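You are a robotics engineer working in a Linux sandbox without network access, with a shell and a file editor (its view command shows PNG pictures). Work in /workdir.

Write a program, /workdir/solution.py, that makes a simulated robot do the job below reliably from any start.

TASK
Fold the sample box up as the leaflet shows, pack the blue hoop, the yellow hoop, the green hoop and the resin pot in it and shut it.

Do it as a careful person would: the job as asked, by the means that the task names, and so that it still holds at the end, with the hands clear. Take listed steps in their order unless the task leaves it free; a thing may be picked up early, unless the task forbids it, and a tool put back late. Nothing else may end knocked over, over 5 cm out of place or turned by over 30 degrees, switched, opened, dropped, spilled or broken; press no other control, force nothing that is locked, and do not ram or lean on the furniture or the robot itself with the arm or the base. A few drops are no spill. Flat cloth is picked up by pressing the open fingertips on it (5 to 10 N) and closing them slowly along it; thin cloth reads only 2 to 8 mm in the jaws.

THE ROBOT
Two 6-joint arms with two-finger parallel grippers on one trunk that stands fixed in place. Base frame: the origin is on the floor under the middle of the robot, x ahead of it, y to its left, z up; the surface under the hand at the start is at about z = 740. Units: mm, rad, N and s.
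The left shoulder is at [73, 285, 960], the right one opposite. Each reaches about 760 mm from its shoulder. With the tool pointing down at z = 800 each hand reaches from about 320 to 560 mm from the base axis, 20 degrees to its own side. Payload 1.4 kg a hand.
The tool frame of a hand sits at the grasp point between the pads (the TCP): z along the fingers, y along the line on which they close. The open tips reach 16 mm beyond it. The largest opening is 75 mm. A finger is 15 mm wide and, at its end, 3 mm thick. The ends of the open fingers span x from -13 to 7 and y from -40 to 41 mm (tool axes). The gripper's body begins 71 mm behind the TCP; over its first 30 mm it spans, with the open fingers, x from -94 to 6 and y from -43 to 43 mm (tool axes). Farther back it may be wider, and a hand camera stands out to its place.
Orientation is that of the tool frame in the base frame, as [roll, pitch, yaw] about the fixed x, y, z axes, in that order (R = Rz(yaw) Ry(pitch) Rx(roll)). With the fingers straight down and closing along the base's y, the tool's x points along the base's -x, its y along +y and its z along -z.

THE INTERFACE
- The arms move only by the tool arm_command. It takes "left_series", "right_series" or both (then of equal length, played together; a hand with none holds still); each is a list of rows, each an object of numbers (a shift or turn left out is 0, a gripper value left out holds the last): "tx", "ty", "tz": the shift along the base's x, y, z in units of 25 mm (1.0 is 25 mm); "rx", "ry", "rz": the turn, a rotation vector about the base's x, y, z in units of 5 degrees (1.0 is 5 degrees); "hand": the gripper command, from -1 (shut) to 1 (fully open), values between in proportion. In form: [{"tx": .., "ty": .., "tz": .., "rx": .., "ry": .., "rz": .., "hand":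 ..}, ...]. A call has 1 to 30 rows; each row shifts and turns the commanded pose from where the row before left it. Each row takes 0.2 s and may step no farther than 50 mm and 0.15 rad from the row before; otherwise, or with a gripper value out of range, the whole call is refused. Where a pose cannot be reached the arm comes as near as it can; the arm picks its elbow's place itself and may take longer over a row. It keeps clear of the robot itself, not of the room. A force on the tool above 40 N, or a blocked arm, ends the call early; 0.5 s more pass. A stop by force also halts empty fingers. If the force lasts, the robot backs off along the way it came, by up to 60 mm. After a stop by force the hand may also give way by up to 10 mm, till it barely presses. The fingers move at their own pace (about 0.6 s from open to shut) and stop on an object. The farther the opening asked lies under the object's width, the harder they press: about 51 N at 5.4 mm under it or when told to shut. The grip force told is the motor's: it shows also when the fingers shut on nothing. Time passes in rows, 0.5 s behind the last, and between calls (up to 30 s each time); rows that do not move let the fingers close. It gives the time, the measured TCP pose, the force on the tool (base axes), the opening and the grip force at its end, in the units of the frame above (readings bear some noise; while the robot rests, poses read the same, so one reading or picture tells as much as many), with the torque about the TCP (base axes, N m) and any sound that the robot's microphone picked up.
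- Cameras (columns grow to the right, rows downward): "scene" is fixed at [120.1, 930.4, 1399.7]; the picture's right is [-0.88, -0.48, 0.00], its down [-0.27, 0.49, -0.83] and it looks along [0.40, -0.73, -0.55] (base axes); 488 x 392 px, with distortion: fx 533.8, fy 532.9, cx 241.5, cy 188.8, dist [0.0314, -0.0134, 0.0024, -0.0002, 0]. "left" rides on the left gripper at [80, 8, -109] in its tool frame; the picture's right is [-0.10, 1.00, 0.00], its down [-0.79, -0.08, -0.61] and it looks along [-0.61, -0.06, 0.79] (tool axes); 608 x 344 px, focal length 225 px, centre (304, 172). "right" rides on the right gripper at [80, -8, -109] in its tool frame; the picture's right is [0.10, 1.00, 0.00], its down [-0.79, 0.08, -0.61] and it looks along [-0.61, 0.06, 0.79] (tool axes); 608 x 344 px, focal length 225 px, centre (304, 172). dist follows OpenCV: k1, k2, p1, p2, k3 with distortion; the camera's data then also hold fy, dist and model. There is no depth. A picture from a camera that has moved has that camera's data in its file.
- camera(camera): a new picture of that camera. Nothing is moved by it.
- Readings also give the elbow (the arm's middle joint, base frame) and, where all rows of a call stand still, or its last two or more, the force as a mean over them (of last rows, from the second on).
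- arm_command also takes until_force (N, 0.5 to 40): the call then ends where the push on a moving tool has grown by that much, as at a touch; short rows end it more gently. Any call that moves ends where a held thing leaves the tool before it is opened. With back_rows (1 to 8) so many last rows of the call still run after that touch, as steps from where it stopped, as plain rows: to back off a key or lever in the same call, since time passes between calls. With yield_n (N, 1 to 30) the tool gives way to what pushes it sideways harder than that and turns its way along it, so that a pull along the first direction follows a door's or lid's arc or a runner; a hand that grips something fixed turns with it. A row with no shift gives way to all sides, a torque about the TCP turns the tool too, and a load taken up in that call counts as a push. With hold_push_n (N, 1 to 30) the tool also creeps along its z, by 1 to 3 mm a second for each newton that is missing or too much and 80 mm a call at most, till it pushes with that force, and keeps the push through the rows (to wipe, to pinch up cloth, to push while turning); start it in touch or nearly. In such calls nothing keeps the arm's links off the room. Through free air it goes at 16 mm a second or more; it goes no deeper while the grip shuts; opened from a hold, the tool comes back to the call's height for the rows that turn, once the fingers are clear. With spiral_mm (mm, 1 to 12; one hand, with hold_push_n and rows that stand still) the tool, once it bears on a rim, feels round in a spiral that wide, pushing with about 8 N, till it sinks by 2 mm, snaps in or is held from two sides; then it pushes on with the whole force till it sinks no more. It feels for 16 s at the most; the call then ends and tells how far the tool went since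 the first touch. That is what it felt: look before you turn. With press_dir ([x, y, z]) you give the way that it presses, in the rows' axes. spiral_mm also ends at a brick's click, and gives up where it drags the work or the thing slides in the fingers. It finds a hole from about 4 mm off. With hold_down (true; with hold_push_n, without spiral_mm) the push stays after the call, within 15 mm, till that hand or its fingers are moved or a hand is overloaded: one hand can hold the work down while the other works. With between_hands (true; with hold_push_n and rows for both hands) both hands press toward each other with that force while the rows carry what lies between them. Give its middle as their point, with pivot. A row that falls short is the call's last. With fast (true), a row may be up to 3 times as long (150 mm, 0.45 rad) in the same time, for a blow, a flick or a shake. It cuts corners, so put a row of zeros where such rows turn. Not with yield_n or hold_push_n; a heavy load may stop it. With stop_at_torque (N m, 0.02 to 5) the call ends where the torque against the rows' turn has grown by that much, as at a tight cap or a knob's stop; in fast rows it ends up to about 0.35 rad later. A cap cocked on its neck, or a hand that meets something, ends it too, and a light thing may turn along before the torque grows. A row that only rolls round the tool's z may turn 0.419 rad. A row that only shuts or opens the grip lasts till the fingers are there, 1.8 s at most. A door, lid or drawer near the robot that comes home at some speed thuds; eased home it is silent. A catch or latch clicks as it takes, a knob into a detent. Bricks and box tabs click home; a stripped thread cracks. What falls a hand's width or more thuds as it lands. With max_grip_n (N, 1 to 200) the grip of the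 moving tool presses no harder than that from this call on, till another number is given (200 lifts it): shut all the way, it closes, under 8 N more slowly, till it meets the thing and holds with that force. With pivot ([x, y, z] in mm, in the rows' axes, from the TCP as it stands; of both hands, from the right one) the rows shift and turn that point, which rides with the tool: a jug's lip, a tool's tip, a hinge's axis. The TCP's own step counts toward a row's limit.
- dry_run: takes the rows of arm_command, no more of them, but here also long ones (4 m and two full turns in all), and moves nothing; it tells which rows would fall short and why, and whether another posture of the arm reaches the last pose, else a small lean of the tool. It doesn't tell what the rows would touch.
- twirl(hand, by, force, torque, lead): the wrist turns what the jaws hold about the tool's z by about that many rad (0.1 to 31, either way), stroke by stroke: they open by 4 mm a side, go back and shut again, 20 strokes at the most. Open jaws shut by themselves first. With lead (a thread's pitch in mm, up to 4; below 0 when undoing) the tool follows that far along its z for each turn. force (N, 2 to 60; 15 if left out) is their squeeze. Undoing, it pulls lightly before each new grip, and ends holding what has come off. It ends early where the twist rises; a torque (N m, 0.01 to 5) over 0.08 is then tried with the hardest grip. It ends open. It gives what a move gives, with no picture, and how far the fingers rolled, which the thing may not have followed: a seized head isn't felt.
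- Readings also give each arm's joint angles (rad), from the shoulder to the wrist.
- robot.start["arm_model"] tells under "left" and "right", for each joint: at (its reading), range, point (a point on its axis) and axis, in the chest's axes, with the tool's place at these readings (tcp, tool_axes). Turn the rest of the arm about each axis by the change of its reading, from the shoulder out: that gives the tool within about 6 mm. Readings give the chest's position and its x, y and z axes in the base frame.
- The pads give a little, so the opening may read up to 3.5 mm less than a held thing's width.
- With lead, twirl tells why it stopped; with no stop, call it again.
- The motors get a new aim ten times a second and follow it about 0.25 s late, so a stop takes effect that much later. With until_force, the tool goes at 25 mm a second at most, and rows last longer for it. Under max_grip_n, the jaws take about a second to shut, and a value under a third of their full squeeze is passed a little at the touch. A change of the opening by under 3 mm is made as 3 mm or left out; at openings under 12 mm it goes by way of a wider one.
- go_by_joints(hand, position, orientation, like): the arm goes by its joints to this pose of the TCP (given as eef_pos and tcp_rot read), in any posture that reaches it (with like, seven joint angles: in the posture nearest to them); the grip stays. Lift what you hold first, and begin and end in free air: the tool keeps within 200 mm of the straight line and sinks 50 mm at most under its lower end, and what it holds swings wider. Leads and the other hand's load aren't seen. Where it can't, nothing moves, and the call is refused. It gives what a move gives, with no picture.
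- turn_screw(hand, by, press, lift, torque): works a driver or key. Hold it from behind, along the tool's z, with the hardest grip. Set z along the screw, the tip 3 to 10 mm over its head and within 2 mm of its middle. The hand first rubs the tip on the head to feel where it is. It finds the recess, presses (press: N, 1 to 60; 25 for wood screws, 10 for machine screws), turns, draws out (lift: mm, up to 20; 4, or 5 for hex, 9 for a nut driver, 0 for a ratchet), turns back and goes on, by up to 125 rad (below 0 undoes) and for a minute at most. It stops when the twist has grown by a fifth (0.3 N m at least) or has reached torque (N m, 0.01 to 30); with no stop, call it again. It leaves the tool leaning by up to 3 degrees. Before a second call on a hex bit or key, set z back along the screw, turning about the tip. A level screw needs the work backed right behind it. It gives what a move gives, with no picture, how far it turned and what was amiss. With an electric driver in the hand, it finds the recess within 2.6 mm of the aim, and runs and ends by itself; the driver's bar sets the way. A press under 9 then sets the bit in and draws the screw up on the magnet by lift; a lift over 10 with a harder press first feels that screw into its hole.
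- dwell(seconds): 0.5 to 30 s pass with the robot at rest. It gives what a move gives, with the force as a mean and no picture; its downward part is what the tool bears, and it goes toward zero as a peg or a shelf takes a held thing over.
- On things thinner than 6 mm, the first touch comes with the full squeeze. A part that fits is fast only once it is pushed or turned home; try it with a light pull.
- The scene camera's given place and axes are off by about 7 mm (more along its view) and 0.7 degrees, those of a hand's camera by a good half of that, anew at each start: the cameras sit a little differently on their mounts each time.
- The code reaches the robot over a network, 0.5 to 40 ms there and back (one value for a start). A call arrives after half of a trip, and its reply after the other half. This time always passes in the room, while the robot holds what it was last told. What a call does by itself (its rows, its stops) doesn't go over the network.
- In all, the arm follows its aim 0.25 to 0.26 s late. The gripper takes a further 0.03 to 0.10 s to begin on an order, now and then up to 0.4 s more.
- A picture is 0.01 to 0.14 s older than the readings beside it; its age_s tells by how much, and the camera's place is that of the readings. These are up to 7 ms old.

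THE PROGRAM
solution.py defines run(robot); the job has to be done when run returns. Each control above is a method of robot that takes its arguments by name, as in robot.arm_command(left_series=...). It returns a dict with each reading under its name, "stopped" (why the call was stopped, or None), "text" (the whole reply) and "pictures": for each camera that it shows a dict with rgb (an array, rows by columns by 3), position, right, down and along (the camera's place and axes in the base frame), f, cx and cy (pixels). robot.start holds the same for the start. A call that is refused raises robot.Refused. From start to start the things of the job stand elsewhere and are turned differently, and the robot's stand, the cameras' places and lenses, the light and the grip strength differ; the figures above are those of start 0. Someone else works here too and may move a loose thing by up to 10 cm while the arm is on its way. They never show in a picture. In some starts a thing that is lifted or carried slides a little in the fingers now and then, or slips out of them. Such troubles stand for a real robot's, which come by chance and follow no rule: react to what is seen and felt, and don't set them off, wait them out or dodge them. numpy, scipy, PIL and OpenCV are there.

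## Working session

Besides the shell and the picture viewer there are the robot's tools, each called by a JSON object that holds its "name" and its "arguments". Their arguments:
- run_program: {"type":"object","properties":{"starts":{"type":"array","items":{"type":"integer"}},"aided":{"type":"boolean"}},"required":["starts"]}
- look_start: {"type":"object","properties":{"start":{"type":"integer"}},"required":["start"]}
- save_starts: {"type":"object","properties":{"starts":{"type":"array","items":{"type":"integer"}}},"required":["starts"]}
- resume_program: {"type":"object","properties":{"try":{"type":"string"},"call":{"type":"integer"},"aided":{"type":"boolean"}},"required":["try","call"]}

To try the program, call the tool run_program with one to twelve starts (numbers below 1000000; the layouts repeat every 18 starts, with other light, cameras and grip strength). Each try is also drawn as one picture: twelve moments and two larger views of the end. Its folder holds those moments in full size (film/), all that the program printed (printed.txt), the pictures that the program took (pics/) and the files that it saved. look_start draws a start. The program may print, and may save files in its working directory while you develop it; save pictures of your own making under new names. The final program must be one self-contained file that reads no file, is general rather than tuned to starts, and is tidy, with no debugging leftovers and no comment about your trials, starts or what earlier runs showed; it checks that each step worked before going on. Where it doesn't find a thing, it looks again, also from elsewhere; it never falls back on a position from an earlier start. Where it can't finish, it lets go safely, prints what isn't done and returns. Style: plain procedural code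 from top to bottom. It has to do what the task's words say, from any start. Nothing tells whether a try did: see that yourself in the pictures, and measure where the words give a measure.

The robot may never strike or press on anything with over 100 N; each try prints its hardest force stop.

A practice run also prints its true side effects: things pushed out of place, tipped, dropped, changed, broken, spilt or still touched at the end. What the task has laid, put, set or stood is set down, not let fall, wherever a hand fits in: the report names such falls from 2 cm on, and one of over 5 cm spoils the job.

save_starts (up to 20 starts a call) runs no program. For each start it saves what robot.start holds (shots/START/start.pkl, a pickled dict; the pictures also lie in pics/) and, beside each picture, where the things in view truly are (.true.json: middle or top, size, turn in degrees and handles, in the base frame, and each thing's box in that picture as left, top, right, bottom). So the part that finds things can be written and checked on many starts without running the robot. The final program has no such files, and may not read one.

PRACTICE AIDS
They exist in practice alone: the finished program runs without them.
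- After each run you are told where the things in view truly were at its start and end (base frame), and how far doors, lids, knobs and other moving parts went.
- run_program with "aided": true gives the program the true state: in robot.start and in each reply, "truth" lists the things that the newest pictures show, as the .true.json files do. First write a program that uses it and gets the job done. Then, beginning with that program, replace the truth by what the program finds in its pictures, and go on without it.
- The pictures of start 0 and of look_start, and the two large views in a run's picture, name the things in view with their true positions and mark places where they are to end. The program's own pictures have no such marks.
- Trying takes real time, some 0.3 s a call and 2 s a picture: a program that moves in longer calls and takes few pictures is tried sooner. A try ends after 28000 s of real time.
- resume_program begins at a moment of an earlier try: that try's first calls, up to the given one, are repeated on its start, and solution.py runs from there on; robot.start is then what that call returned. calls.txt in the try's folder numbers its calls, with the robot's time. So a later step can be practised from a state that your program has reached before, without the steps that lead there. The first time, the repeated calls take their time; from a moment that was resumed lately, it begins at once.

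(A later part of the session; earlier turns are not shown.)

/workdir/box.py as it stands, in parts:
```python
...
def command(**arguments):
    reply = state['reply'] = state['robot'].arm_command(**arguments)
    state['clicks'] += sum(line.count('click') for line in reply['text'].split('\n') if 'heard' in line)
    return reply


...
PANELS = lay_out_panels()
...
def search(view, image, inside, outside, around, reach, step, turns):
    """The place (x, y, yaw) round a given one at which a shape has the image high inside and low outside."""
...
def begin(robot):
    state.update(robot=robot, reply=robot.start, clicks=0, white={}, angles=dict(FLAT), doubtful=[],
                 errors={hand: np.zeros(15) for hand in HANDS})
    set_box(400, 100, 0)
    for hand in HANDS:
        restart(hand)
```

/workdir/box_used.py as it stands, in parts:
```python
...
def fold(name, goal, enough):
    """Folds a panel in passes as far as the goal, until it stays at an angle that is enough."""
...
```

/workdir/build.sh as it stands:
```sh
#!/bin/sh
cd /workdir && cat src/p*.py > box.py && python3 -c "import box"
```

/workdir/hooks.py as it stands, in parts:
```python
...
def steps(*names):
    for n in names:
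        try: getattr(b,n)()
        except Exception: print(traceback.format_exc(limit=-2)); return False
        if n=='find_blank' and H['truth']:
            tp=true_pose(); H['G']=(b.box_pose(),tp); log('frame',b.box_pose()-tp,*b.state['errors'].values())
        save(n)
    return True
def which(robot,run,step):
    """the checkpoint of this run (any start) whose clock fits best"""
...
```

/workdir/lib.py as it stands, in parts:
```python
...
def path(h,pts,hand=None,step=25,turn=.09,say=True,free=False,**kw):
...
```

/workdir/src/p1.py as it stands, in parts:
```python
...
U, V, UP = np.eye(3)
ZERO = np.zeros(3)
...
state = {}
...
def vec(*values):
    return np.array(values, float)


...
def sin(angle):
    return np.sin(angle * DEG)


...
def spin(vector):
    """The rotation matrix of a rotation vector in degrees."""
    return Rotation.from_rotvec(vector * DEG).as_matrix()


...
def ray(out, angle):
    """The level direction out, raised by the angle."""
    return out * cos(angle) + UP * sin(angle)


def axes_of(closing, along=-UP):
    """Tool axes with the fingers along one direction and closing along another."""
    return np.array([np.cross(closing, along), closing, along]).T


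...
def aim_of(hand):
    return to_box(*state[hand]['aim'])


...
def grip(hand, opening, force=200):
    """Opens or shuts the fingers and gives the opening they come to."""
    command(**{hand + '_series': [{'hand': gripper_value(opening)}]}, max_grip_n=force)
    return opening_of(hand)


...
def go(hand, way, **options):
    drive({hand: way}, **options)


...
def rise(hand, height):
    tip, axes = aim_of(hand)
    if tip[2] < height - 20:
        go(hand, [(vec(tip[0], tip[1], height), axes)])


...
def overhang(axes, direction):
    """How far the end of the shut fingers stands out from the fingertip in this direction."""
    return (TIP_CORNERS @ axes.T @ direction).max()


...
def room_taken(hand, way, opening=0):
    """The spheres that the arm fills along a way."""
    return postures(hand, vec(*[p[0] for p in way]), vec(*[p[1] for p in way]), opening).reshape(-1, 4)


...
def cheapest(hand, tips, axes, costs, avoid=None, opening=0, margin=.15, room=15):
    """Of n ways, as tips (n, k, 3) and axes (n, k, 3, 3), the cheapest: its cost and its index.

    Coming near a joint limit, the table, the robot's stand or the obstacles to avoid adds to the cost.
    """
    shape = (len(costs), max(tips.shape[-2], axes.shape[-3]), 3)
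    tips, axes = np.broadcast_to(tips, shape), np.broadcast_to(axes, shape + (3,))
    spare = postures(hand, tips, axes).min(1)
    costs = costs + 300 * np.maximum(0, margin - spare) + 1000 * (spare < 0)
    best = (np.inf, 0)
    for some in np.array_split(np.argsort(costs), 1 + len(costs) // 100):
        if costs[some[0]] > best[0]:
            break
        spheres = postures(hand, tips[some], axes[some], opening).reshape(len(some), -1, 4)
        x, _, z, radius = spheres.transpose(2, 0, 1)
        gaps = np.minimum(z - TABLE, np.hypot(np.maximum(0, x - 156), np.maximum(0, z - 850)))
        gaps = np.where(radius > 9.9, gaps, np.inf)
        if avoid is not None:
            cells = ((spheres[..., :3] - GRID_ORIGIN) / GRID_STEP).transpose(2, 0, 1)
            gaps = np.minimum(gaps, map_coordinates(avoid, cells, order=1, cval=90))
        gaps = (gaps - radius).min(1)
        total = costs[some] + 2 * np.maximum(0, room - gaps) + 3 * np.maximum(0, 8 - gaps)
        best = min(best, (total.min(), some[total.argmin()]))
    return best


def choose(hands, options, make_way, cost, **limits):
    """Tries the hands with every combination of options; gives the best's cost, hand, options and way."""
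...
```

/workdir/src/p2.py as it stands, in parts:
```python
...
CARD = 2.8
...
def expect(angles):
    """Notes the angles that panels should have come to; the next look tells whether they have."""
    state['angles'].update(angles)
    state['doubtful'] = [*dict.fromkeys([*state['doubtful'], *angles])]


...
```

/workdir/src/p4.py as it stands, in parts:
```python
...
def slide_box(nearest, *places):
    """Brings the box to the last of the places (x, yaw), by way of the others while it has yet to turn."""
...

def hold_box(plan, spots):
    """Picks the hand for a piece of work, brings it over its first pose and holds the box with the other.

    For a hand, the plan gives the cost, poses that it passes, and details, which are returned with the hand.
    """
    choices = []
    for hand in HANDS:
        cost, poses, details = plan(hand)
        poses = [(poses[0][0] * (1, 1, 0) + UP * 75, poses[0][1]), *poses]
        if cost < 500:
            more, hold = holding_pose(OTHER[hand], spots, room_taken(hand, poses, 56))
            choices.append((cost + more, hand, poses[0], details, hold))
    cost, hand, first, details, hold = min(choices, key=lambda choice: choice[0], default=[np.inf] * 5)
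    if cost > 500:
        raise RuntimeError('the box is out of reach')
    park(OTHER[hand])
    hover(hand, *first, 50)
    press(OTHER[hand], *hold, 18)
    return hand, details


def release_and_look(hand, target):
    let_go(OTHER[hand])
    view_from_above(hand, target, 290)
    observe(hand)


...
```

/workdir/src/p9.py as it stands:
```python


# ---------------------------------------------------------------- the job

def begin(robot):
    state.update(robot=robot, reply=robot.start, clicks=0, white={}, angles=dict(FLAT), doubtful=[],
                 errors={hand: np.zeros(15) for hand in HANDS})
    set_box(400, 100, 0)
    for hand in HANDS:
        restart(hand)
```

```bash
cd /workdir
cat > src/p5.py <<'EOF'


# ---------------------------------------------------------------- the front wall

def across(end, tilt):
    """Tool axes that close along u, with the fingers slanted toward one end of the front wall and tilted toward u.

    At this slant the gripper's body lies on the wall's crest when the fingertips are near the floor.
    """
    return spin(-V * tilt) @ spin(U * 22 * end) @ axes_of(U * end)


def inner_wall_point(front, total, reach):
    """A point of the inner wall, which stands at the total angle while the front wall is at its own."""
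    return (vec(-69.1, 0, CARD / 2) + 47.9 * ray(-U, front) + 6.8 * ray(-U, min(total - 8, front + 75))
            + reach * ray(-U, total))


def roll_way(start, end):
    """The way in which one finger lifts the inner wall and the front wall, and both close over them."""
    def edge(front, total, clear=0):
        point = inner_wall_point(front, total, 50.5) + V * 50 * end
        return point + depth * axes[:, 2] - U * (overhang(axes, U) + .2 * depth + 1 + clear)

    axes = across(end, 24)
    depth = min(19, (56.5 * sin(start) - overhang(axes, -UP) - 2) / -axes[2, 2])
    way = [(edge(0, start, 10) - axes[:, 2] * 15, axes, ZERO, 0), (edge(0, start, 10), axes, ZERO, 0)]
    way += [(edge(np.interp(total, (start, 68, 80), (0, 10, 19)), total), axes, U * 2, 0)
            for total in np.linspace(start, 80, 8)]
    for front, total, tilt, opening in (
            (34, 95, 24, 20), (49, 110, 24, 40), (64, 125, 22, 55), (78, 140, 20, 55), (87, 153, 20, 55),
            (89, 168, 20, 55), (90, 185, 15, 48), (90, 198, 10, 41), (90, 214, 3, 36), (90, 230, -4, 31),
            (90, 245, -10, 26)):
        axes, normal = across(end, tilt), ray(-U, total + 90)
        finger = inner_wall_point(front, total, 33) + V * 57 * end
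        finger -= normal * (CARD / 2 + overhang(axes, normal) - abs(axes[:, 1] @ normal))
        way.append((finger - end * axes[:, 1] * (opening / 2 + 1), axes, normal * 1.5 * (total < 200), opening))
    for tilt, depth, opening in ((-7, 25, 19), (-3, 26, 14), (1, 27, 10)):
        tip = vec(-70.5, 57 * end, 49) + spin(-V * tilt) @ vec(opening / 2, 0, -depth)
        way.append((tip, across(end, tilt), ZERO, opening))
    return way


def plan_roll(hand):
    start = min(45, sum(state['angles'][name] for name in FRONT))
    cost, _, _, way = choose([hand], [(1, -1)], lambda end: roll_way(start, end), lambda end: 0, opening=50)
    return cost, way[::2], way


def bear_down(hand, force):
    """Lowers the hand in small steps until it bears on the box with this force or the tabs click."""
    for _ in range(16):
        missing = force - state['reply'][hand + '_wrist_force'][2]
        if missing < 1 or state['clicks']:
            return
        tip, axes = aim_of(hand)
        go(hand, [(tip - UP * np.clip(missing / 5, 1, 4), axes)])


def seat_tabs(hand):
    """With the rolled wall between the fingers, holds its tabs over their slots and presses the crest down."""
    tip, axes = aim_of(hand)
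    for opening, force in ((10, 20), (9, 24), (10, 28), (8, 28)):
        grip(hand, opening)
        bear_down(hand, force)
        grip(hand, 13)
        bear_down(hand, force + 6)
        go(hand, [(tip, axes)], step=5)
        if state['clicks']:
            return


def roll_front_wall():
    """Raises the front wall, rolls it over the ears and locks its tabs in the floor."""
    swept = [inner_wall_point(90, total, 52) + V * v for total in range(120, 211, 15) for v in range(-84, 85, 12)]
    for _ in range(3):
        fold('wall top', 75, 22)
        slide_box(70, (max(440, state['first x'] - 55), -20))
        hand, way = hold_box(plan_roll, [vec(u, v, CARD) for u in (20, 40) for v in (-45, 0, 45)], swept)
        state['clicks'] = 0
        expect(dict(zip(FRONT, (44, 40, 55))))
        go(hand, way[:1], settle=True, opening=0)
        go(hand, way[1:2], settle=True)
        for part in (way[2:10], way[10:15], way[15:21], way[21:]):
            go(hand, part, step=5, max_grip_n=15)
        seat_tabs(hand)
        if state['clicks']:
            expect(dict.fromkeys(FRONT + ('left side', 'right side', 'left front ear', 'right front ear'), 90))
        grip(hand, 30 if state['clicks'] else 70)
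        rise(hand, 110)
        release_and_look(hand, -U * 30)
        if state['clicks'] or state['angles']['front wall'] > 80:
            return
    raise RuntimeError('the front wall does not lock')
EOF
python - <<'EOF'
import re
s=open('/workdir/src/p4.py').read()
s=s.replace("def hold_box(plan, spots):","def hold_box(plan, spots, swept=()):").replace("room_taken(hand, poses, 56))","room_taken(hand, poses, 56), swept)")
open('/workdir/src/p4.py','w').write(s)
s=open('/workdir/src/p1.py').read()
s=s.replace("np.maximum(0, x - 156), np.maximum(0, z - 850)","np.maximum(0, x - 170), np.maximum(0, z - 852)")
open('/workdir/src/p1.py','w').write(s)
EOF
cat src/p2.py
```

```text
# ---------------------------------------------------------------- the box

CARD = 2.8


def mirrored(*half):
    return [*half, *[(u, -v) for u, v in reversed(half)]]


def lay_out_panels():
    """Each panel's parent, a point of its crease, the way out from there and its outline in the flat blank."""
    panels = {
        'floor': (None, (0, 0), U, mirrored((-69.1, 86.5), (69, 86.5))),
        'front wall': ('floor', (-69.1, 0), -U, mirrored((-117, 87.5), (-69.1, 87.5))),
        'wall top': ('front wall', (-117, 0), -U, mirrored((-123.8, 83.5), (-117, 83.5))),
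        'inner wall': ('wall top', (-123.8, 0), -U, mirrored((-171.3, 80.7), (-123.8, 83.5))),
        'back wall': ('floor', (69, 0), U, mirrored((69, 87), (117.4, 87))),
        'lid': ('back wall', (117.4, 0), U, mirrored((117.4, 83), (245.4, 83))),
        'lid flap': ('lid', (245.4, 0), U, mirrored((245.4, 77), (284.2, 65)))}
    for side, s in SIDE.items():
        for name, parent, crease, out, outline in (
                ('tab', 'inner wall', (-171.3, 0), -U, ((-171.3, 29), (-174.3, 31), (-174.3, 64), (-171.3, 66))),
                ('side', 'floor', (0, 86.5), V * s, ((-67, 86.5), (-67, 135), (67, 135), (67, 86.5))),
                ('front ear', side + ' side', (-65.7, 0), -U,
                 ((-65.7, 90), (-126, 90), (-126, 122.5), (-104.5, 133), (-65.7, 133))),
                ('back ear', side + ' side', (65.7, 0), U,
                 ((65.7, 90), (120.7, 90), (120.7, 122.5), (101, 133), (65.7, 133))),
                ('lid wing', 'lid', (195, 81.7), V * s,
                 ((124, 81.7), (125.5, 92), (130, 98.5), (145, 110.5), (166, 122), (222.5, 122), (237.5, 81.7)))):
            panels[f'{side} {name}'] = (parent, vec(*crease) * (1, s), out, vec(*outline) * (1, s))
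    return {name: (parent, vec(*crease, CARD / 2), out, vec(*[(u, v, CARD / 2) for u, v in outline]))
            for name, (parent, crease, out, outline) in panels.items()}


def rim_of(corners):
    """Points every 4 mm round a polygon, and the rim's direction at each, which is zero at the corners."""
    points, directions = [], []
    for start, end in zip(corners, np.roll(corners, -1, 0)):
        shares = np.linspace(0, 1, 1 + int(np.linalg.norm(end - start) / 4), endpoint=False)[:, None]
        points.append(start + (end - start) * shares)
        directions.append(unit(end - start) * (shares > 0))
    return np.vstack(points), np.vstack(directions)


PANELS = lay_out_panels()
RIMS = {name: rim_of(panel[3]) for name, panel in PANELS.items()}
FLAT = dict.fromkeys(PANELS, 0.)


def lineage(name):
    return [] if name is None else [name] + lineage(PANELS[name][0])


def panel_poses(angles):
    """For each panel, the shift and the turn that take it from the flat blank to its folded place."""
    poses = {None: (ZERO, np.eye(3))}
    for name, (parent, crease, out, _) in PANELS.items():
        shift, turn = poses[parent]
        folded = turn @ spin(np.cross(out, UP) * angles[name])
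        poses[name] = (shift + turn @ crease - folded @ crease, folded)
    return poses


def set_box(x, y, yaw):
    state['box'] = (vec(x, y, TABLE), spin(UP * yaw))


def box_pose():
    origin, frame = state['box']
    return vec(origin[0], origin[1], np.arctan2(frame[1, 0], frame[0, 0]) / DEG)


# ---------------------------------------------------------------- seeing

def prepare(camera, picture):
    """A picture with its camera's pose and with maps of its light and of where it shows card (1) or none (-1)."""
    rgb, focal, centre = picture['rgb'], picture['f'], vec(picture['cx'], picture['cy'])
    if 'dist' in picture:
        lens = vec((focal, 0, centre[0]), (0, picture['fy'], centre[1]), (0, 0, 1))
        rgb = cv2.undistort(rgb, lens, vec(*picture['dist']), None, lens * vec(1, focal / picture['fy'], 1))
    axes = spin(spin_of(vec(picture['right'], picture['down'], picture['along']).T))
    view = {'focal': focal, 'centre': centre, 'pose': (vec(*picture['position']), axes)}
    if camera in HANDS:
        tool = axes @ CAMERA_AXES[camera].T
        view['joints'] = inverse(camera, view['pose'][0] - tool @ CAMERA_PLACE[camera], tool)
        view['pose'] = true_camera(camera, view['joints'], state['errors'][camera])
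    rgb = cv2.GaussianBlur(rgb.astype(np.float32), (0, 0), .7)
    if camera not in state['white']:
        state['white'][camera] = np.median(rgb[rgb[..., 2] >= np.percentile(rgb[..., 2], 85)], 0)
    rgb = view['rgb'] = rgb / state['white'][camera]
    light = view['light'] = rgb.mean(2)
    tint = view['tint'] = (rgb[..., 0] - rgb[..., 2]) / (3 * light + .15)
    card = np.clip((tint - .055) / .035, -1, 1)
    view['card'] = card * (light > np.where(card > 0, .15, .42)) * (tint < .22)
    return view


def take(camera):
    return prepare(camera, state['robot'].camera(camera=camera)['pictures'][camera])


def project(view, pose, points):
    """The pixels of points for a camera of this pose; those behind it lie far outside the picture."""
    local = (points - pose[0]) @ pose[1]
    return view['centre'] + view['focal'] * local[..., :2] / np.maximum(local[..., 2:], 5)


def pixel_values(image, pixels):
    return map_coordinates(image, [pixels[..., 1], pixels[..., 0]], order=1, cval=0)


def outline(view, pose, angles):
    """The box's outline as the camera sees it: its points, their panels and the outward normals in the picture."""
    height, width = view['light'].shape
    mask = np.zeros((2 * height, 2 * width), np.uint8)
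    poses, faces, tangents, owners = panel_poses(angles), [], [], []
    for name, (points, directions) in RIMS.items():
        shift, turn = poses[name]
        both = shift + (points[:, None] + vec(UP, -UP) * CARD / 2) @ turn.T
        ahead = (both[:, 0] - pose[0]) @ pose[1][:, 2] > 15
        if ahead.any():
            corners = (project(view, pose, both[ahead]).reshape(-1, 2) * 32).astype(np.int32)
            cv2.fillConvexPoly(mask, cv2.convexHull(corners), 1, shift=4)
        keep = ahead & directions.any(1)
        faces.append(both[keep])
        tangents.append(directions[keep] @ turn.T)
        owners += [name] * keep.sum()
    faces, tangents = np.vstack(faces), np.vstack(tangents)
    pixels = project(view, pose, faces)
    along = project(view, pose, faces[:, 0] + tangents) - pixels[:, 0]
    normals = unit(along[:, ::-1] * (1, -1) + 1e-9)
    faces, pixels, normals = np.vstack([faces] * 2), np.vstack([pixels] * 2), np.vstack([normals, -normals])
    outer = np.arange(len(faces)), np.einsum('nfk,nk->nf', pixels, normals).argmax(1)
    covered = pixel_values(mask, 2 * (pixels[outer][:, None] + normals[:, None] * vec(-1.5, 1, 2.5, 4.5)[:, None]))
    free = (covered == (1, 0, 0, 0)).all(1)
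    return faces[outer][free], np.array(owners * 2)[free], normals[free], mask[::2, ::2]


def edge_offsets(view, pixels, normals, reach):
    """How far along the normals card gives way to the table, and for which pixels it does so within reach."""
    offsets = np.arange(-reach - 3, reach + 3.1, .5)
    lines = pixels[:, None] + normals[:, None] * offsets[:, None]
    card, light, tint = (pixel_values(view[key], lines) for key in ('card', 'light', 'tint'))
    colour = tint * (light + .05)
    drop = (colour[:, 4:-8] - colour[:, 8:-4]) * (card[:, :-12] > .3) * (card[:, 12:] < -.3)
    peak = np.clip(drop.argmax(1), 1, drop.shape[1] - 2)
    before, at, after = (drop[np.arange(len(peak)), peak + k] for k in (-1, 0, 1))
    found = (at > .015) & (at >= before) & (at >= after)
    return offsets[peak + 6] + .25 * (before - after) / np.minimum(before - 2 * at + after, -1e-5), found


def fit_box(view, pose, angles, pivot, spread, bends, reaches):
    """Fits the box's outline to a picture; gives the camera's pose in the box's frame, the angles and the support.

    The box may turn about the pivot and shift, with the spread as standard deviations, and its creases may
    give by the bends. The support is the number of outline points on an edge, and their share.
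    """
    spread = np.r_[spread, list(bends.values())]
    change, fitted, turned = np.zeros(len(spread)), pose, dict(angles)
    for reach in reaches:
        points, owners, normals, _ = outline(view, fitted, turned)
        pixels = project(view, fitted, points)
        offsets, found = edge_offsets(view, pixels, normals, reach)
        inward = ((pixels - view['centre']) * normals).sum(1) / view['focal']
        depth = (points - fitted[0]) @ fitted[1][:, 2]
        slope = np.c_[normals, -inward] @ fitted[1].T * (view['focal'] / depth)[:, None]
        columns, poses = [np.cross(points - pivot, slope) * DEG, slope], panel_poses(turned)
        for name in bends:
            (shift, turn), (_, crease, out, _) = poses[name], PANELS[name]
            moved = np.isin(owners, [other for other in PANELS if name in lineage(other)])
            columns.append(np.cross(points - shift - turn @ crease, slope) @ turn @ np.cross(out, UP) * DEG * moved)
        slopes, step = np.column_stack(columns), 0 * change
        for _ in range(4):
            weighted = slopes.T * found / (1 + ((offsets - slopes @ step) / (.3 + reach / 6)) ** 2) / (1 + reach / 2)
            step = np.linalg.solve(weighted @ slopes + np.diag(spread ** -2), weighted @ offsets - change / spread ** 2)
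        change += step
        back = spin(-change[:3])
        fitted = (pivot + back @ (pose[0] - pivot - change[3:6]), back @ pose[1])
        turned.update({name: angles[name] + bend for name, bend in zip(bends, change[6:])})
    beside = pixel_values(view['card'], pixels[:, None] + normals[:, None] * vec(-3, 3)[:, None])
    support = (found & (abs(offsets) < 1.5)).sum()
    return fitted, turned, (support, support / max(1, support, (abs(beside) > .3).all(1).sum()))


def search(view, image, inside, outside, around, reach, step, turns):
    """The place (x, y, yaw) round a given one at which a shape has the image high inside and low outside."""
    shifts = np.arange(-reach, reach + .1, step)
    places = vec(*itertools.product(around[0] + shifts, around[1] + shifts, [TABLE]))
    image, best = cv2.GaussianBlur(image, (0, 0), 1.5), (-np.inf,)
    for yaw in around[2] + turns:
        pixels = project(view, view['pose'], places[:, None] + np.vstack([inside, outside]) @ spin(UP * yaw).T)
        values = cv2.remap(image, pixels.astype(np.float32), None, cv2.INTER_NEAREST)
        scores = values[:, :len(inside)].mean(1) - values[:, len(inside):].mean(1)
        best = max(best, (scores.max(), *places[scores.argmax(), :2], yaw))
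    return vec(*best[1:])


def search_box(view, reach, step, turns):
    """Looks for the box, folded as it is, round the place where it was."""
    above = {'focal': 400, 'centre': vec(300, 300), 'light': np.zeros((600, 600))}
    eye = to_box(*view['pose'])[0]
    pose = (eye, axes_of(unit(np.cross(U, U * 55 - eye)), unit(U * 55 - eye)))
    above['focal'] = np.linalg.norm(eye - U * 55) * .8
    points, _, normals, _ = outline(above, pose, state['angles'])
    points, aside = points[::4], normals[::4] @ pose[1][:, :2].T
    sight = points - eye
    aside = unit(aside - sight * aside[:, 2:] / sight[:, 2:]) * (4 + .6 * step)
    set_box(*search(view, view['card'], points - aside, points + aside, box_pose(), reach, step, turns))


def fit_flat(view):
    """The pose of the camera over the flat blank, from the picture alone, or None."""
    pose = to_box(*view['pose'])
    pivot = pose[0] + pose[1][:, 2] * 150
    pose, _, (count, share) = fit_box(view, pose, FLAT, pivot, vec(4, 4, 4, 25, 25, 25), {},
                                      (30, 30, 20, 20, 12, 8, 5, 3, 3, 3))
    return pose if count > 70 and share > .75 else None


def fingertips(view):
    """The pixels of the open fingers' tips, in a hand's own picture."""
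    tips = []
    for left in (215, 335):
        patch = cv2.resize(view['light'][125:185, left:left + 60], None, fx=4, fy=4)
        dark = patch < (np.percentile(patch[-20:], 8) + min(np.median(patch[:20]), .7)) / 2
        dark = cv2.morphologyEx(dark.astype(np.uint8), cv2.MORPH_OPEN, np.ones((7, 7)))
        count, labels, stats, _ = cv2.connectedComponentsWithStats(dark)
        if count < 2:
            return np.full((2, 2), np.nan)
        rows, columns = np.nonzero(labels == 1 + stats[1:, cv2.CC_STAT_AREA].argmax())
        tips.append((left + (columns[rows < rows.min() + 14].mean() + .5) / 4 - .5, 124.5 + rows.min() / 4))
    return vec(*tips)


def solve_errors(sightings):
    """Finds the errors of both arms and the blank's place that best explain the views of the blank."""
    tip_corners = vec((6.5, -39.4, 16), (6.5, 39.4, 16))
    usual = np.r_[[3] * 6, [10] * 3, [.5] * 3, [4] * 3]

    def misfits(guess):
        set_box(*guess[:3])
        out = []
        for hand, errors in zip(HANDS, guess[3:].reshape(2, -1)):
            out.append(errors / usual)
            for view in sightings[hand]:
                (place, axes), seen = to_box(*true_camera(hand, view['joints'], errors)), view['seen']
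                out += [spin_of(seen[1] @ axes.T) / .3, place - seen[0] + 150 * (axes - seen[1])[:, 2]]
            if sightings[hand]:
                mount = (CAMERA_PLACE[hand] + errors[12:], spin(errors[9:12]) @ CAMERA_AXES[hand])
                tips = np.nanmedian([view['tips'] for view in sightings[hand]], 0)
                out.append(np.nan_to_num(project(sightings[hand][0], mount, tip_corners) - tips).ravel() / .4)
        return np.concatenate(out)

    guess = np.r_[box_pose(), state['errors']['left'], state['errors']['right']]
    guess = least_squares(misfits, guess, loss='soft_l1', f_scale=2, x_scale=np.r_[10, 10, 2, usual, usual],
                          max_nfev=15).x
    set_box(*guess[:3])
    for hand, errors in zip(HANDS, guess[3:].reshape(2, -1)):
        q = joints_for(hand, *state[hand]['aim'])
        state['errors'][hand] = errors
        tcp, axes = true_tool(hand, q, errors)
        state[hand]['aim'] = (tcp + axes @ TIP, axes)


def viewpoints(hand, count):
    """Poses from which the hand's camera sees the blank well, in postures as unlike each other as can be."""
    random = np.random.default_rng(0)
    axes = ATTITUDES[random.integers(len(ATTITUDES), size=6000)]
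    tips = random.uniform((-130, -130, 60), (130, 130, 110), (len(axes), 3))
    eyes, sights = tips + axes @ (CAMERA_PLACE[hand] - TIP), axes @ CAMERA_AXES[hand]
    corners = np.vstack([PANELS[name][3] for name in PANELS if 'ear' in name or 'wing' in name or 'wall' in name])
    local = (corners - eyes[:, None]) @ sights
    x, y = local[..., 0] / np.maximum(local[..., 2], 1), local[..., 1] / np.maximum(local[..., 2], 1)
    shown = ((abs(x) < 1.3) & (y > -.72) & (y < np.where(abs(x) < .7, 0, .3))).mean(1)
    good = (lean(axes[:, 2, 2]) > 52) & (postures(hand, tips[:, None], axes[:, None])[:, 0] > .12)
    spheres = postures(hand, tips, axes, 75)
    good &= ((spheres[..., 0] - spheres[..., 3] > 175) | (spheres[..., 2] - spheres[..., 3] > 870)).all(1)
    other = room_taken(OTHER[hand], [aim_of(OTHER[hand])], 75)
    for *centre, radius in other[other[:, 3] > 17]:
        good &= (np.linalg.norm(spheres[..., :3] - centre, axis=-1) - spheres[..., 3] > radius + 30).all(1)
    good &= shown >= min(.6, np.percentile(shown[good], 60))
    tips, axes = tips[good], axes[good]
    joints = vec(*[joints_for(hand, *to_base(*pose)) for pose in zip(tips, axes)]) * (1, 1.5, 1, 1.5, 1.5, .6)
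    chosen = [int(np.argmax(shown[good] - .3 * np.linalg.norm(joints - joints.mean(0), axis=1)))]
    while len(chosen) < count:
        chosen.append(cdist(joints, joints[chosen]).min(1).argmax())
    chosen[1:] = sorted(chosen[1:], key=lambda index: joints[index, 5])
    return [(tips[index], axes[index]) for index in chosen]


def find_blank():
    """Finds the flat blank and measures on it how the arms and their cameras differ from their readings."""
    sightings = {hand: [] for hand in HANDS}
    first = {camera: prepare(camera, picture) for camera, picture in state['robot'].start['pictures'].items()}
    search_box(first['scene'], 260, 13, np.arange(0, 360, 5))
    for hand in HANDS:
        park(OTHER[hand])
        for pose in viewpoints(hand, 9):
            travel(hand, *pose, 75)
            view, before = take(hand), state['box']
            if len(sightings[hand]) < 2:
                search_box(view, 72, 8, np.arange(-12, 13, 3))
            view.update(seen=fit_flat(view), tips=fingertips(view))
            state['box'] = before
            if view['seen']:
                sightings[hand].append(view)
                solve_errors(sightings)
        if len(sightings[hand]) < 5:
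            raise RuntimeError('the flat blank was not found')
    park('right')


def rim_contrast(view, pose, angles, name):
    """How sharply the light changes across a panel's free edges, which also shows them in front of other card."""
    name = name.replace('wall top', 'inner wall')
    (points, directions), (_, crease, out, _), (shift, turn) = RIMS[name], PANELS[name], panel_poses(angles)[name]
    free = directions.any(1) & ((points - crease) @ out > 12)
    pixels, ahead = (project(view, pose, shift + (points + directions * k)[free] @ turn.T) for k in (0, 1))
    lines = pixels[:, None] + unit((ahead - pixels)[:, None, ::-1] * (1, -1) + 1e-9) * np.arange(-3, 4)[:, None]
    light, card = pixel_values(view['light'], lines[:, 1:-1]), pixel_values(view['card'], lines)
    seen = (card.max(1) > .5) & (abs(card[:, [0, -1]]) > .3).all(1)
    return np.where(seen, np.minimum(abs(np.diff(np.log(light + .05))).sum(1), .5), .1).mean()


def likeliest_angle(view, pose, angles, name):
    """The angle of a panel that best fits the card and the edges in the picture; in doubt, the expected one."""
    def score(angle):
        trial = {**angles, name: angle}
        cover = (outline(view, pose, trial)[3] * view['card']).sum()
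        return cover + 2500 * rim_contrast(view, pose, trial, name) - 2 * abs(angle - angles[name])

    return max(range(-60 if 'ear' in name else 0, 130, 3), key=score)


def expect(angles):
    """Notes the angles that panels should have come to; the next look tells whether they have."""
    state['angles'].update(angles)
    state['doubtful'] = [*dict.fromkeys([*state['doubtful'], *angles])]


def look(hand):
    """Measures the box's place and angles with a hand's camera; the doubtful panels may be at any angle."""
    view, before, doubtful = take(hand), state['box'], state['doubtful']
    spread = vec(.4, .4, 3, 8, 8, 1.5)
    bends = {name: 4 for name, angle in state['angles'].items() if angle or name in doubtful}
    for reach, step, turn in ((0, 0, 0), (36, 6, 12), (130, 10, 45)):
        state['box'] = before
        if reach:
            search_box(view, reach, step, np.arange(-turn, turn + 1, 3))
        tip, angles = where(hand)[0], dict(state['angles'])
        pose = fit_box(view, to_box(*view['pose']), angles, tip, spread, {}, (14, 10, 6))[0]
        for name in doubtful:
            angles[name] = likeliest_angle(view, pose, angles, name)
        pose, angles, (count, share) = fit_box(view, pose, angles, tip, spread, bends, (8, 5, 3, 3))
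        state['support'] = count, share
        if count > 35 and share > .65:
            frame, tip = view['pose'][1] @ pose[1].T, measured(hand)[0]
            yaw = np.arctan2(frame[1, 0], frame[0, 0]) / DEG
            set_box(*(tip - spin(UP * yaw) @ (pose[0] + (tip - view['pose'][0]) @ frame))[:2], yaw)
            state.update(angles=angles, doubtful=[])
            return True
    state['box'] = before
    return False


def viewpoint(hands, target, distance):
    """The hand and its pose from which the camera best looks down on a point, ahead of the fingers."""
    plans = []
    for hand in hands:
        sights = ATTITUDES @ CAMERA_AXES[hand] @ unit(vec(0, -.3, 1))
        tips = target - distance * sights - ATTITUDES @ (CAMERA_PLACE[hand] - TIP)
        costs = 90 - lean(sights[:, 2]) + 8 * np.linalg.norm(ATTITUDES - aim_of(hand)[1], axis=(1, 2))
        cost, index = cheapest(hand, tips[:, None], ATTITUDES[:, None], costs, margin=.1)
        plans.append((cost, hand, tips[index], ATTITUDES[index]))
    return min(plans, key=lambda plan: plan[0])[1:]


def view_from_above(hand, target, distance):
    park(OTHER[hand])
    _, tip, axes = viewpoint([hand], target, distance)
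    rise(hand, min(tip[2], 90))
    travel(hand, tip, axes)


def observe(hand):
    """Looks at the box from where the hand is and, where that isn't enough, from elsewhere."""
    if look(hand):
        return
    for target, distance in ((U * 20, 330), (U * 70, 400), (-U * 30, 400)):
        view_from_above(hand, target, distance)
        if look(hand):
            return
    raise RuntimeError('the box was lost from sight')


BOARD = vec(80, 85, 8)


def match_board(view, around, reach, step, turns):
    """The place of the grey board in a picture, near a given one."""
    grey = np.clip((.76 - view['light']) / .08, -1, 1) * (view['light'] > .36)
    grey = np.where(view['card'] > .5, -1, grey).astype(np.float32)
    square = rim_of(vec((-80, -80, 0), (-80, 80, 0), (80, 80, 0), (80, -80, 0)))[0][::4] / 80
    inside, outside = (square * (BOARD + margin) + UP * BOARD[2] for margin in (-2 - step * .7, 2 + step * .7))
    return search(view, grey, inside, outside, around, reach, step, turns)


def find_board():
    """Finds the board with the things, to the right of the blank, so that the box can be kept clear of it."""
    board = box_pose() * (1, 1, 0) - (0, 270, 0)
    for reach, step, turns in ((180, 12, np.arange(0, 90, 9)), (60, 6, np.arange(0, 180, 6))):
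        view_from_above('right', to_box(vec(*board[:2], TABLE), DOWN)[0], 380)
        view = take('right')
        board = match_board(view, board, reach, step, turns)
    state['board'] = match_board(view, board, 8, 2, np.arange(-4, 5, 2))
```

```bash
cd /workdir; python - <<'EOF'
def sub(f,a,b):
    s=open(f).read(); assert a in s,(f,a); open(f,'w').write(s.replace(a,b))
sub('src/p1.py',"""    state['clicks'] += sum(line.count('click') for line in reply['text'].split('\\n') if 'heard' in line)
""","""    if re.search(r'heard.*click', reply['text']):
        note_lock()
""")
sub('src/p2.py',"FLAT = dict.fromkeys(PANELS, 0.)\n","""FLAT = dict.fromkeys(PANELS, 0.)
FRONT = ('front wall', 'wall top', 'inner wall')
LOCKED = dict.fromkeys((*FRONT, 'left side', 'right side', 'left front ear', 'right front ear'), 90.)
""")
sub('src/p2.py',"def look(hand):",'''def note_lock():
    """Notes that the tabs are home, which holds the front wall, the sides and their front ears square."""
    state['angles'].update(LOCKED)
    state.update(locked=LOCKED, doubtful=[name for name in state['doubtful'] if name not in LOCKED])


def look(hand):''')
sub('src/p2.py',"if angle or name in doubtful}","if (angle or name in doubtful) and name not in state['locked']}")
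sub('src/p2.py',"bends = {name: 4 for name, angle in state['angles'].items() if (","bends = {name: 4 for name, angle in state['angles'].items()\n             if (")
sub('src/p9.py',"clicks=0","locked={}")
s=open('src/p5.py').read()
s=s.replace("        state['clicks'] = 0\n","")
s=s.replace("""        if state['clicks']:
            expect(dict.fromkeys(FRONT + ('left side', 'right side', 'left front ear', 'right front ear'), 90))
""","")
s=s.replace("""        if state['clicks'] or state['angles']['front wall'] > 80:
            return
""","""        if state['angles']['front wall'] > 80:
            return note_lock()
""").replace("state['clicks']","state['locked']")
open('src/p5.py','w').write(s)
EOF
./build.sh; cat > solution.py <<'EOF'
import sys; sys.path.insert(0,'/workdir')
from hooks import *
from box import *
def run(robot):
    start(robot,saved=which(robot,'079','slid'),cheat=True,fine=True)
    state.setdefault('first x',389)
    steps('roll_front_wall','bring_lid_within_reach')
EOF
sed -n 440,585p prim2.py
```

```text
    go(h,sw[13:],step=4); lidstate(180)
    for f in (8,18): r=go(h,[(*sw[-1],-UP*f)]); lidstate(f,sounds(r))
    letgo(h,120); call('dwell',seconds=2); pic(g); lidstate('end')
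def lidpoint(lam,s,d=0):
    return A(69,0,1.4)+48.4*uz(np.interp(lam,(0,65,104),(0,50,90)))+s*uz(lam)+d*uz(lam+90)
def shut(h,g):
    horn=lambda s,lam,v:[(A(u,v,z),across(s,lam,45)) for u,z in ((-56,49),(-88,85),(-50,82),(-53,56))]
    k,hw,Y=choose(g,[(s,lam,v) for s in (1,-1) for lam in range(-30,31,10) for v in (-25,0,25)],horn,lambda s,lam,v:abs(lam)*.3+abs(v)*.2,o=0)
    raise_=lambda s,lam,t:[(lidpoint(a,128,18),across(s,lam,np.interp(a,(0,55),(-5,t)))) for a in range(0,56,11)]
    k,way,X=choose(h,[(s,lam,t) for s in (1,-1) for lam in range(-20,21,10) for t in (30,40,50)],raise_,lambda s,lam,t:abs(lam)*.3+(50-t)*.5,[Y],30)
    def over(s,lam,v):
        out=[]
        for a in (15,30,47,65,80,95,110,125,140,152,157,162,167,172,176,180):
            R=across(s,lam,np.interp(a,(20,110,180),(-32,-24,-18))); z=R[:,2]; m=uz(a+90)
            P=lidpoint(a,128,-1.4)+20*z+A(support(R,A(-1,0,0))+5,0,0) if a<75 else lidpoint(a,104,-1.4)-m*support(R,m)
            out.append((P+A(0,v,0),R))
        return out
    k,sw,X=choose(h,[(s,lam,v) for s in (1,-1) for lam in range(-30,31,10) for v in (-30,0,30)],over,lambda s,lam,v:abs(lam)*.3+abs(v)*.1,[Y])
    P,R=way[0]; goto(h,P-R[:,2]*50,R,30,90); look(h,False)
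    goto(g,*hw[0],0,90); print(touch(g,*hw[0])); go(g,[(at(g)[0],hw[0][1],-UP*14)])
    go(h,[(P-R[:,2]*45,R),(P,R)],free=True); print(setopen(h,0,max_grip_n=10)[h+'_opening'])
    go(h,way[1:],step=15); lidstate('top'); go(h,way[4:1:-1],step=15); P,R=aim(h); go(h,[(P,R,ZERO,30),(P,R),(P-R[:,2]*50,R)],max_grip_n=200); lidstate('rest')
    P,R=sw[0]; travel(h,W(*P+A(25,0,110)),S['B'][1]@R,0); go(h,[(P+A(25,0,0),R)],free=True); save('under')
    go(h,sw[:7],step=12); lidstate(110);go(h,sw[7:9],step=12); lidstate(140); save('over'); tuck(h,g,hw,sw)
def tuck(h,g,hw,sw):
    R=hw[0][1]; go(g,[(at(g)[0]+UP*5,R),(hw[0][0]+A(-20,0,22),R),hw[1]],step=10); lidstate('free')
    go(h,sw[9:10],step=8); lidstate(152)
    go(g,hw[2:3],step=6); lidstate('pushed'); pic(g)
    duo({h:sw[10:13],g:[(hw[2][0]+(hw[3][0]-hw[2][0])*k/3,R) for k in (1,2,3)]},step=6); lidstate(167); pic(g)
    go(g,[(hw[3][0]+A(-25,0,8),R),(hw[3][0]+A(-45,0,40),R)]); lidstate('out')
    go(h,sw[13:],step=4); lidstate(180)
    for f in (8,18): r=go(h,[(*sw[-1],-UP*f)]); lidstate(f,sounds(r))
    letgo(h,120); call('dwell',seconds=2); pic(g); lidstate('end')
def shut(h,g,phi=60):
    def horn(s,lam,v):
        R=across(s,lam,45); out=[(A(-56,v,49),R)]
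        for a,f,y,back in ((152,phi,27,12),(152,phi,27,0),(152,80,26,0),(152,106,26,0),(157,105,25,0),(162,105,24,0),(167,104,22,0)):
            m=uz(a+f+90); out.append((lidpoint(a,128+back)+y/np.sin(f*D)*uz(a+f)-m*(1.4+support(R,m))+A(0,v,0),R))
        return out
    k,hw,Y=choose(g,[(s,lam,v) for s in (1,-1) for lam in range(-30,31,10) for v in (-25,0,25)],horn,lambda s,lam,v:abs(lam)*.3+abs(v)*.2,o=0)
    raise_=lambda s,lam,top:[(lidpoint(a,128)+18*uz(a+phi),across(s,lam,a+phi-90)) for a in np.linspace(0,top,6)]
    k,way,X=choose(h,[(s,lam,top) for s in (1,-1) for lam in range(-20,21,10) for top in (70,80,90)],raise_,lambda s,lam,top:abs(lam)*.3+(90-top),[Y],30)
    def over(s,lam,v):
        out=[]
        for a in (12,30,47,65,80,95,110,125,140,152,157,162,167,172,176,180):
            R=across(s,lam,np.interp(a,(20,110,180),(-32,-26,-20))); z=R[:,2]; m=uz(a+90)
            P=lidpoint(a,128,-1.4)+20*z+A(support(R,A(-1,0,0))+5,0,0) if a<75 else lidpoint(a,np.interp(a,(95,140),(104,75)),-1.4)-m*support(R,m)
            out.append((P+A(0,v,0),R))
        return out
    k,sw,X=choose(h,[(s,lam,v) for s in (1,-1) for lam in range(-30,31,10) for v in (-30,0,30)],over,lambda s,lam,v:abs(lam)*.3+abs(v)*.1,[Y])
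    if phi<0: return hw,sw
    P,R=way[0]; goto(h,P-R[:,2]*50,R,30,90); look(h,False)
    goto(g,*hw[0],0,90); print(touch(g,*hw[0])); go(g,[(at(g)[0],hw[0][1],-UP*14)])
    go(h,[(P-R[:,2]*45,R),(P,R)],free=True); print(setopen(h,0,max_grip_n=10)[h+'_opening'])
    go(h,way[1:],step=15); lidstate('top'); go(h,way[4:1:-1],step=15); print(aim(h)[0]); P,R=aim(h); go(h,[(P,R,ZERO,30),(P,R),(P-R[:,2]*50,R)],max_grip_n=200); lidstate('rest')
    P,R=sw[0]; travel(h,W(*P+A(25,0,110)),S['B'][1]@R,0); go(h,[(P+A(25,0,0),R)],free=True); save('under')
    go(h,sw[:7],step=12); lidstate(110);go(h,sw[7:9],step=12); lidstate(140); S['ways']=hw,sw; save('over'); tuck(h,g,hw,sw)
def tuck(h,g,hw,sw):
    R=hw[0][1]; go(g,[(at(g)[0]+UP*5,R),(hw[0][0]+A(-35,0,25),R),(hw[1][0]+A(-15,0,0),R)],step=10); lidstate('free')
    go(h,sw[9:10],step=8); lidstate(152)
    go(g,hw[1:4],step=5); lidstate('80'); go(g,hw[4:5],step=5); lidstate('pushed'); pic(g)
    duo({h:sw[10:13],g:hw[5:]},step=6); lidstate(167); pic(g)
    go(g,[(hw[-1][0]+A(-25,0,8),R),(hw[-1][0]+A(-45,0,40),R)],step=8); lidstate('out')
    go(h,sw[13:],step=4); lidstate(180)
    for f in (10,): r=go(h,[(*sw[-1],-UP*f)]); lidstate(f,sounds(r))
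    letgo(h,120); lidstate('off'); call('dwell',seconds=10); pic(g); lidstate('end')

def compass(h,name,how,X,a0,goal,top=38):
    O,e,L,ray=panel(name); I=O-X*e+UP*1.4; way=arc(L,X,a0,goal,top); t0=way[0,1]; wide=min(75,way[0,2]+9)
    def at_(o,t,N=0):
        J=I+UP*2*np.sin(max(t,0)*D); P,R=span(J,J+o*ray(t),*how); return P,R,np.r_[-UP*N,np.cross(J-P,-UP*N)*np.interp(t,(-2,4),(.3,1))]
    goto(h,*at_(wide,t0)[:2],wide); look(h,False)
    P,R,_=at_(wide,t0); go(h,[(P-R[:,2]*45,R)],free=True); I[2]+=touch(h,P,R); go(h,[at_(wide,t0,16)]); log=[]; off=0
    if a0<45:
        go(h,[at_(way[0,2]+2,t0,16)],hand=25/37.5-1,max_grip_n=10); off=setopen(h,25,max_grip_n=10)[h+'_opening']-way[0,2]; log=[round(off,1)]
    s=np.r_[0,np.cumsum(np.maximum(abs(np.diff(way[:,1]))/np.where(way[1:,1]<3,1.2,3.5),abs(np.diff(way[:,2]))/3.1))]
    pts=np.array([np.interp(np.linspace(0,s[-1],int(s[-1])+2),s,w) for w in way.T]).T
    for part in np.array_split(pts,max(3,len(pts)//6)):
        bite=lambda a,t:np.interp(a-t,(50,65),(1,0))
        r=go(h,[(*at_(o+off*bite(a,t),t,22),o+(off-3)*bite(a,t)) for a,t,o in part],step=9,max_grip_n=10 if part[0,0]-part[0,1]<55 else 22); a,t,o=part[-1]
        if bite(a,t)==1: off=r[h+'_opening']-o
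        log+=[f"[{a:.0f} t{t:.0f}/{deg(abs(at(h)[1][2,1])):.0f} o{o:.0f}/{r[h+'_opening']:.0f} g{r[h+'_grip_force']:.0f} F{r[h+'_wrist_force'][2]:.0f} {angle(name) if name in S['truth'] else -1:.0f}]"]
    print(name,'X',X,*log,r['stopped'] or ''); rest=.583*(way[-1,0]-14.6)
    back=[p for p in pts[::-1] if p[0]>rest+3]; a,t,o=back[-1]; o+=off*bite(a,t)
    go(h,[(*at_(o+off*bite(a,t),t,14),o+off*bite(a,t)) for a,t,o in back],step=9,max_grip_n=200)
    o=min(75,o+8); P,R,F=at_(o,t,6); go(h,[(P,R,F,o),(P-R[:,2]*5,R),(P-R[:,2]*50,R)],step=12)
    return rest
def fold(h,name,goal,a=0):
    L=panel(name)[2]; how,X=liftplan(h,name,[body(OTHER[h])],38,20)
    for k in range(6):
        X=7 if a<10 else min(L+8,68-L*np.cos(a*D)); want=compass(h,name,how,round(X),a,goal if a>30 else min(goal,82)); look(h,False); a=angle(name) if name in S['truth'] else want; print('rest',round(want),a,S['truth']['sample box']['centre'])
        if a>.583*(goal-14.6)-4: break
def tuck(h,g,hw,sw,phi=54):
    R=hw[0][1]; v=hw[0][0][1]
    def flap(a,f,y,back=0):
        m=uz(a+f+90); return lidpoint(a,128+back)+y/np.sin(f*D)*uz(a+f)-m*(1.4+support(R,m))+A(0,v,0),R,uz(25)*(f-phi)*.065
    push=[flap(152,f,26) for f in (phi,70,85,100,116)]; down=[flap(157,115,24),flap(162,114,22),flap(167,112,20)]
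    go(g,[(at(g)[0]+UP*5,R),(hw[0][0]+A(-35,0,25),R),flap(152,phi,27,25)],step=10); lidstate('free')
    go(h,sw[9:10],step=8); go(g,push[:1],step=8); lidstate(152)
    duo({h:[(*sw[9],-w[2]) for w in push[1:]],g:push[1:]},step=12); lidstate('pushed'); pic(g)
    duo({h:[(*a,-w[2]) for a,w in zip(sw[10:13],down)],g:down},step=12); lidstate(167); pic(g)
    P=down[-1][0]; duo({h:[sw[12]]*3,g:[(P+A(-9,0,1),R),(P+A(-18,0,3),R),(P+A(-45,0,35),R)]},step=12); lidstate('out')
    go(h,sw[13:],step=4); lidstate(180)
    for f in (10,): r=go(h,[(*sw[-1],-UP*f)]); lidstate(f,sounds(r))
    letgo(h,120); lidstate('off'); call('dwell',seconds=10); pic(g); lidstate('end')
def tuck(h,g,hw,sw,phi=54):
    R=hw[0][1]; v=hw[0][0][1]; Q=sw[9][1]
    def flap(a,f,back=0):
        m=uz(a+f+90); return lidpoint(a,128)+27*uz(a+f)-m*(1.4+back+support(R,m))+A(0,v,0),R,uz(a-180)*(f-phi)*.04
    go(g,[(at(g)[0]+UP*5,R),(hw[0][0]+A(-35,0,25),R),(flap(150,phi,10)[0]+A(-25,0,0),R)],step=10); lidstate('free')
    go(h,sw[9:10],step=8); go(g,[flap(150,phi,10),flap(152,phi+5),flap(156,phi+8)],step=6); lidstate(156)
    stop=A(70.4+support(Q,A(-1,0,0)),sw[9][0][1],39)
    go(h,[(sw[9][0]+UP*8,Q),(A(92,stop[1],75),Q),(stop+A(12,0,0),Q)]); go(h,[(stop-A(2,0,0),Q)],step=4); lidstate('stop')
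    push=[flap(156,f) for f in (70,80,90,100,112)]; down=[flap(160,110),flap(163,108),flap(166,106)]
    pic(g)
    for w in push: duo({h:[(stop-A(2,0,0),Q,-w[2])],g:[w]},step=12); lidstate(w[0],at(g)[0],at(h)[0]); pic(g)
    return
    duo({h:[(stop-A(2,0,0),Q,-w[2]) for w in down],g:down},step=12); lidstate(166); pic(g)
    P=down[-1][0]; duo({h:[(stop-A(2,0,0),Q)]*3,g:[(P+A(-9,0,1),R),(P+A(-18,0,3),R),(P+A(-45,0,35),R)]},step=12); lidstate('out')
    go(h,[(stop+A(12,0,0),Q),(A(92,stop[1],85),Q),(sw[9][0]+UP*8,Q)]); lidstate('alone')
    go(h,sw[11:],step=5); lidstate(180)
    for f in (10,): r=go(h,[(*sw[-1],-UP*f)]); lidstate(f,sounds(r))
    letgo(h,120); lidstate('off'); call('dwell',seconds=10); pic(g); lidstate('end')
def tuck(h,g,hw,sw,phi=54):
    R=hw[0][1]; v=hw[0][0][1]; Q=sw[9][1]; o=32; y=R[:,1]*np.sign(R[2,1])
    def flap(a,f,back=0):
        m=uz(a+f+90); return lidpoint(a,128)+26*uz(a+f)-m*(1.4+back)+y*(o/2+.5)+A(0,v,0),R,uz(a-180)*(f-phi)*.04
    go(g,[(at(g)[0]+UP*5,R),(hw[0][0]+A(-40,0,25),R),(flap(150,phi,10)[0]+A(-25,0,0),R,ZERO,o)],step=10,max_grip_n=200); lidstate('free')
    go(h,sw[9:10],step=8); go(g,[flap(150,phi,10),flap(152,phi+5),flap(156,phi+8)],step=6); lidstate(156)
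    stop=A(70.4+support(Q,A(-1,0,0)),sw[9][0][1],42)
    go(h,[(sw[9][0]+UP*8,Q),(A(92,stop[1],75),Q),(stop+A(12,0,0),Q)]); go(h,[(stop-A(2,0,0),Q)],step=4); lidstate('stop'); pic(g)
    push=[flap(156,f) for f in (70,80,90,100,112)]; down=[flap(160,110),flap(163,108),flap(166,106)]
    duo({h:[(stop-A(2,0,0),Q,-w[2]) for w in push],g:push},step=12); lidstate('pushed'); pic(g)
    duo({h:[(stop-A(2,0,0),Q,-w[2]) for w in down],g:down},step=12); lidstate(166); pic(g)
    P=down[-1][0]; duo({h:[(stop-A(2,0,0),Q)]*3,g:[(P+A(-9,0,2),R),(P+A(-18,0,6),R),(P+A(-45,0,35),R)]},step=12); lidstate('out')
    go(h,[(stop+A(12,0,0),Q),(A(92,stop[1],85),Q),(sw[9][0]+UP*8,Q)]); lidstate('alone')
    go(h,sw[11:],step=5); lidstate(180)
    for f in (10,): r=go(h,[(*sw[-1],-UP*f)]); lidstate(f,sounds(r))
    letgo(h,120); lidstate('off'); call('dwell',seconds=10); pic(g); lidstate('end')
```

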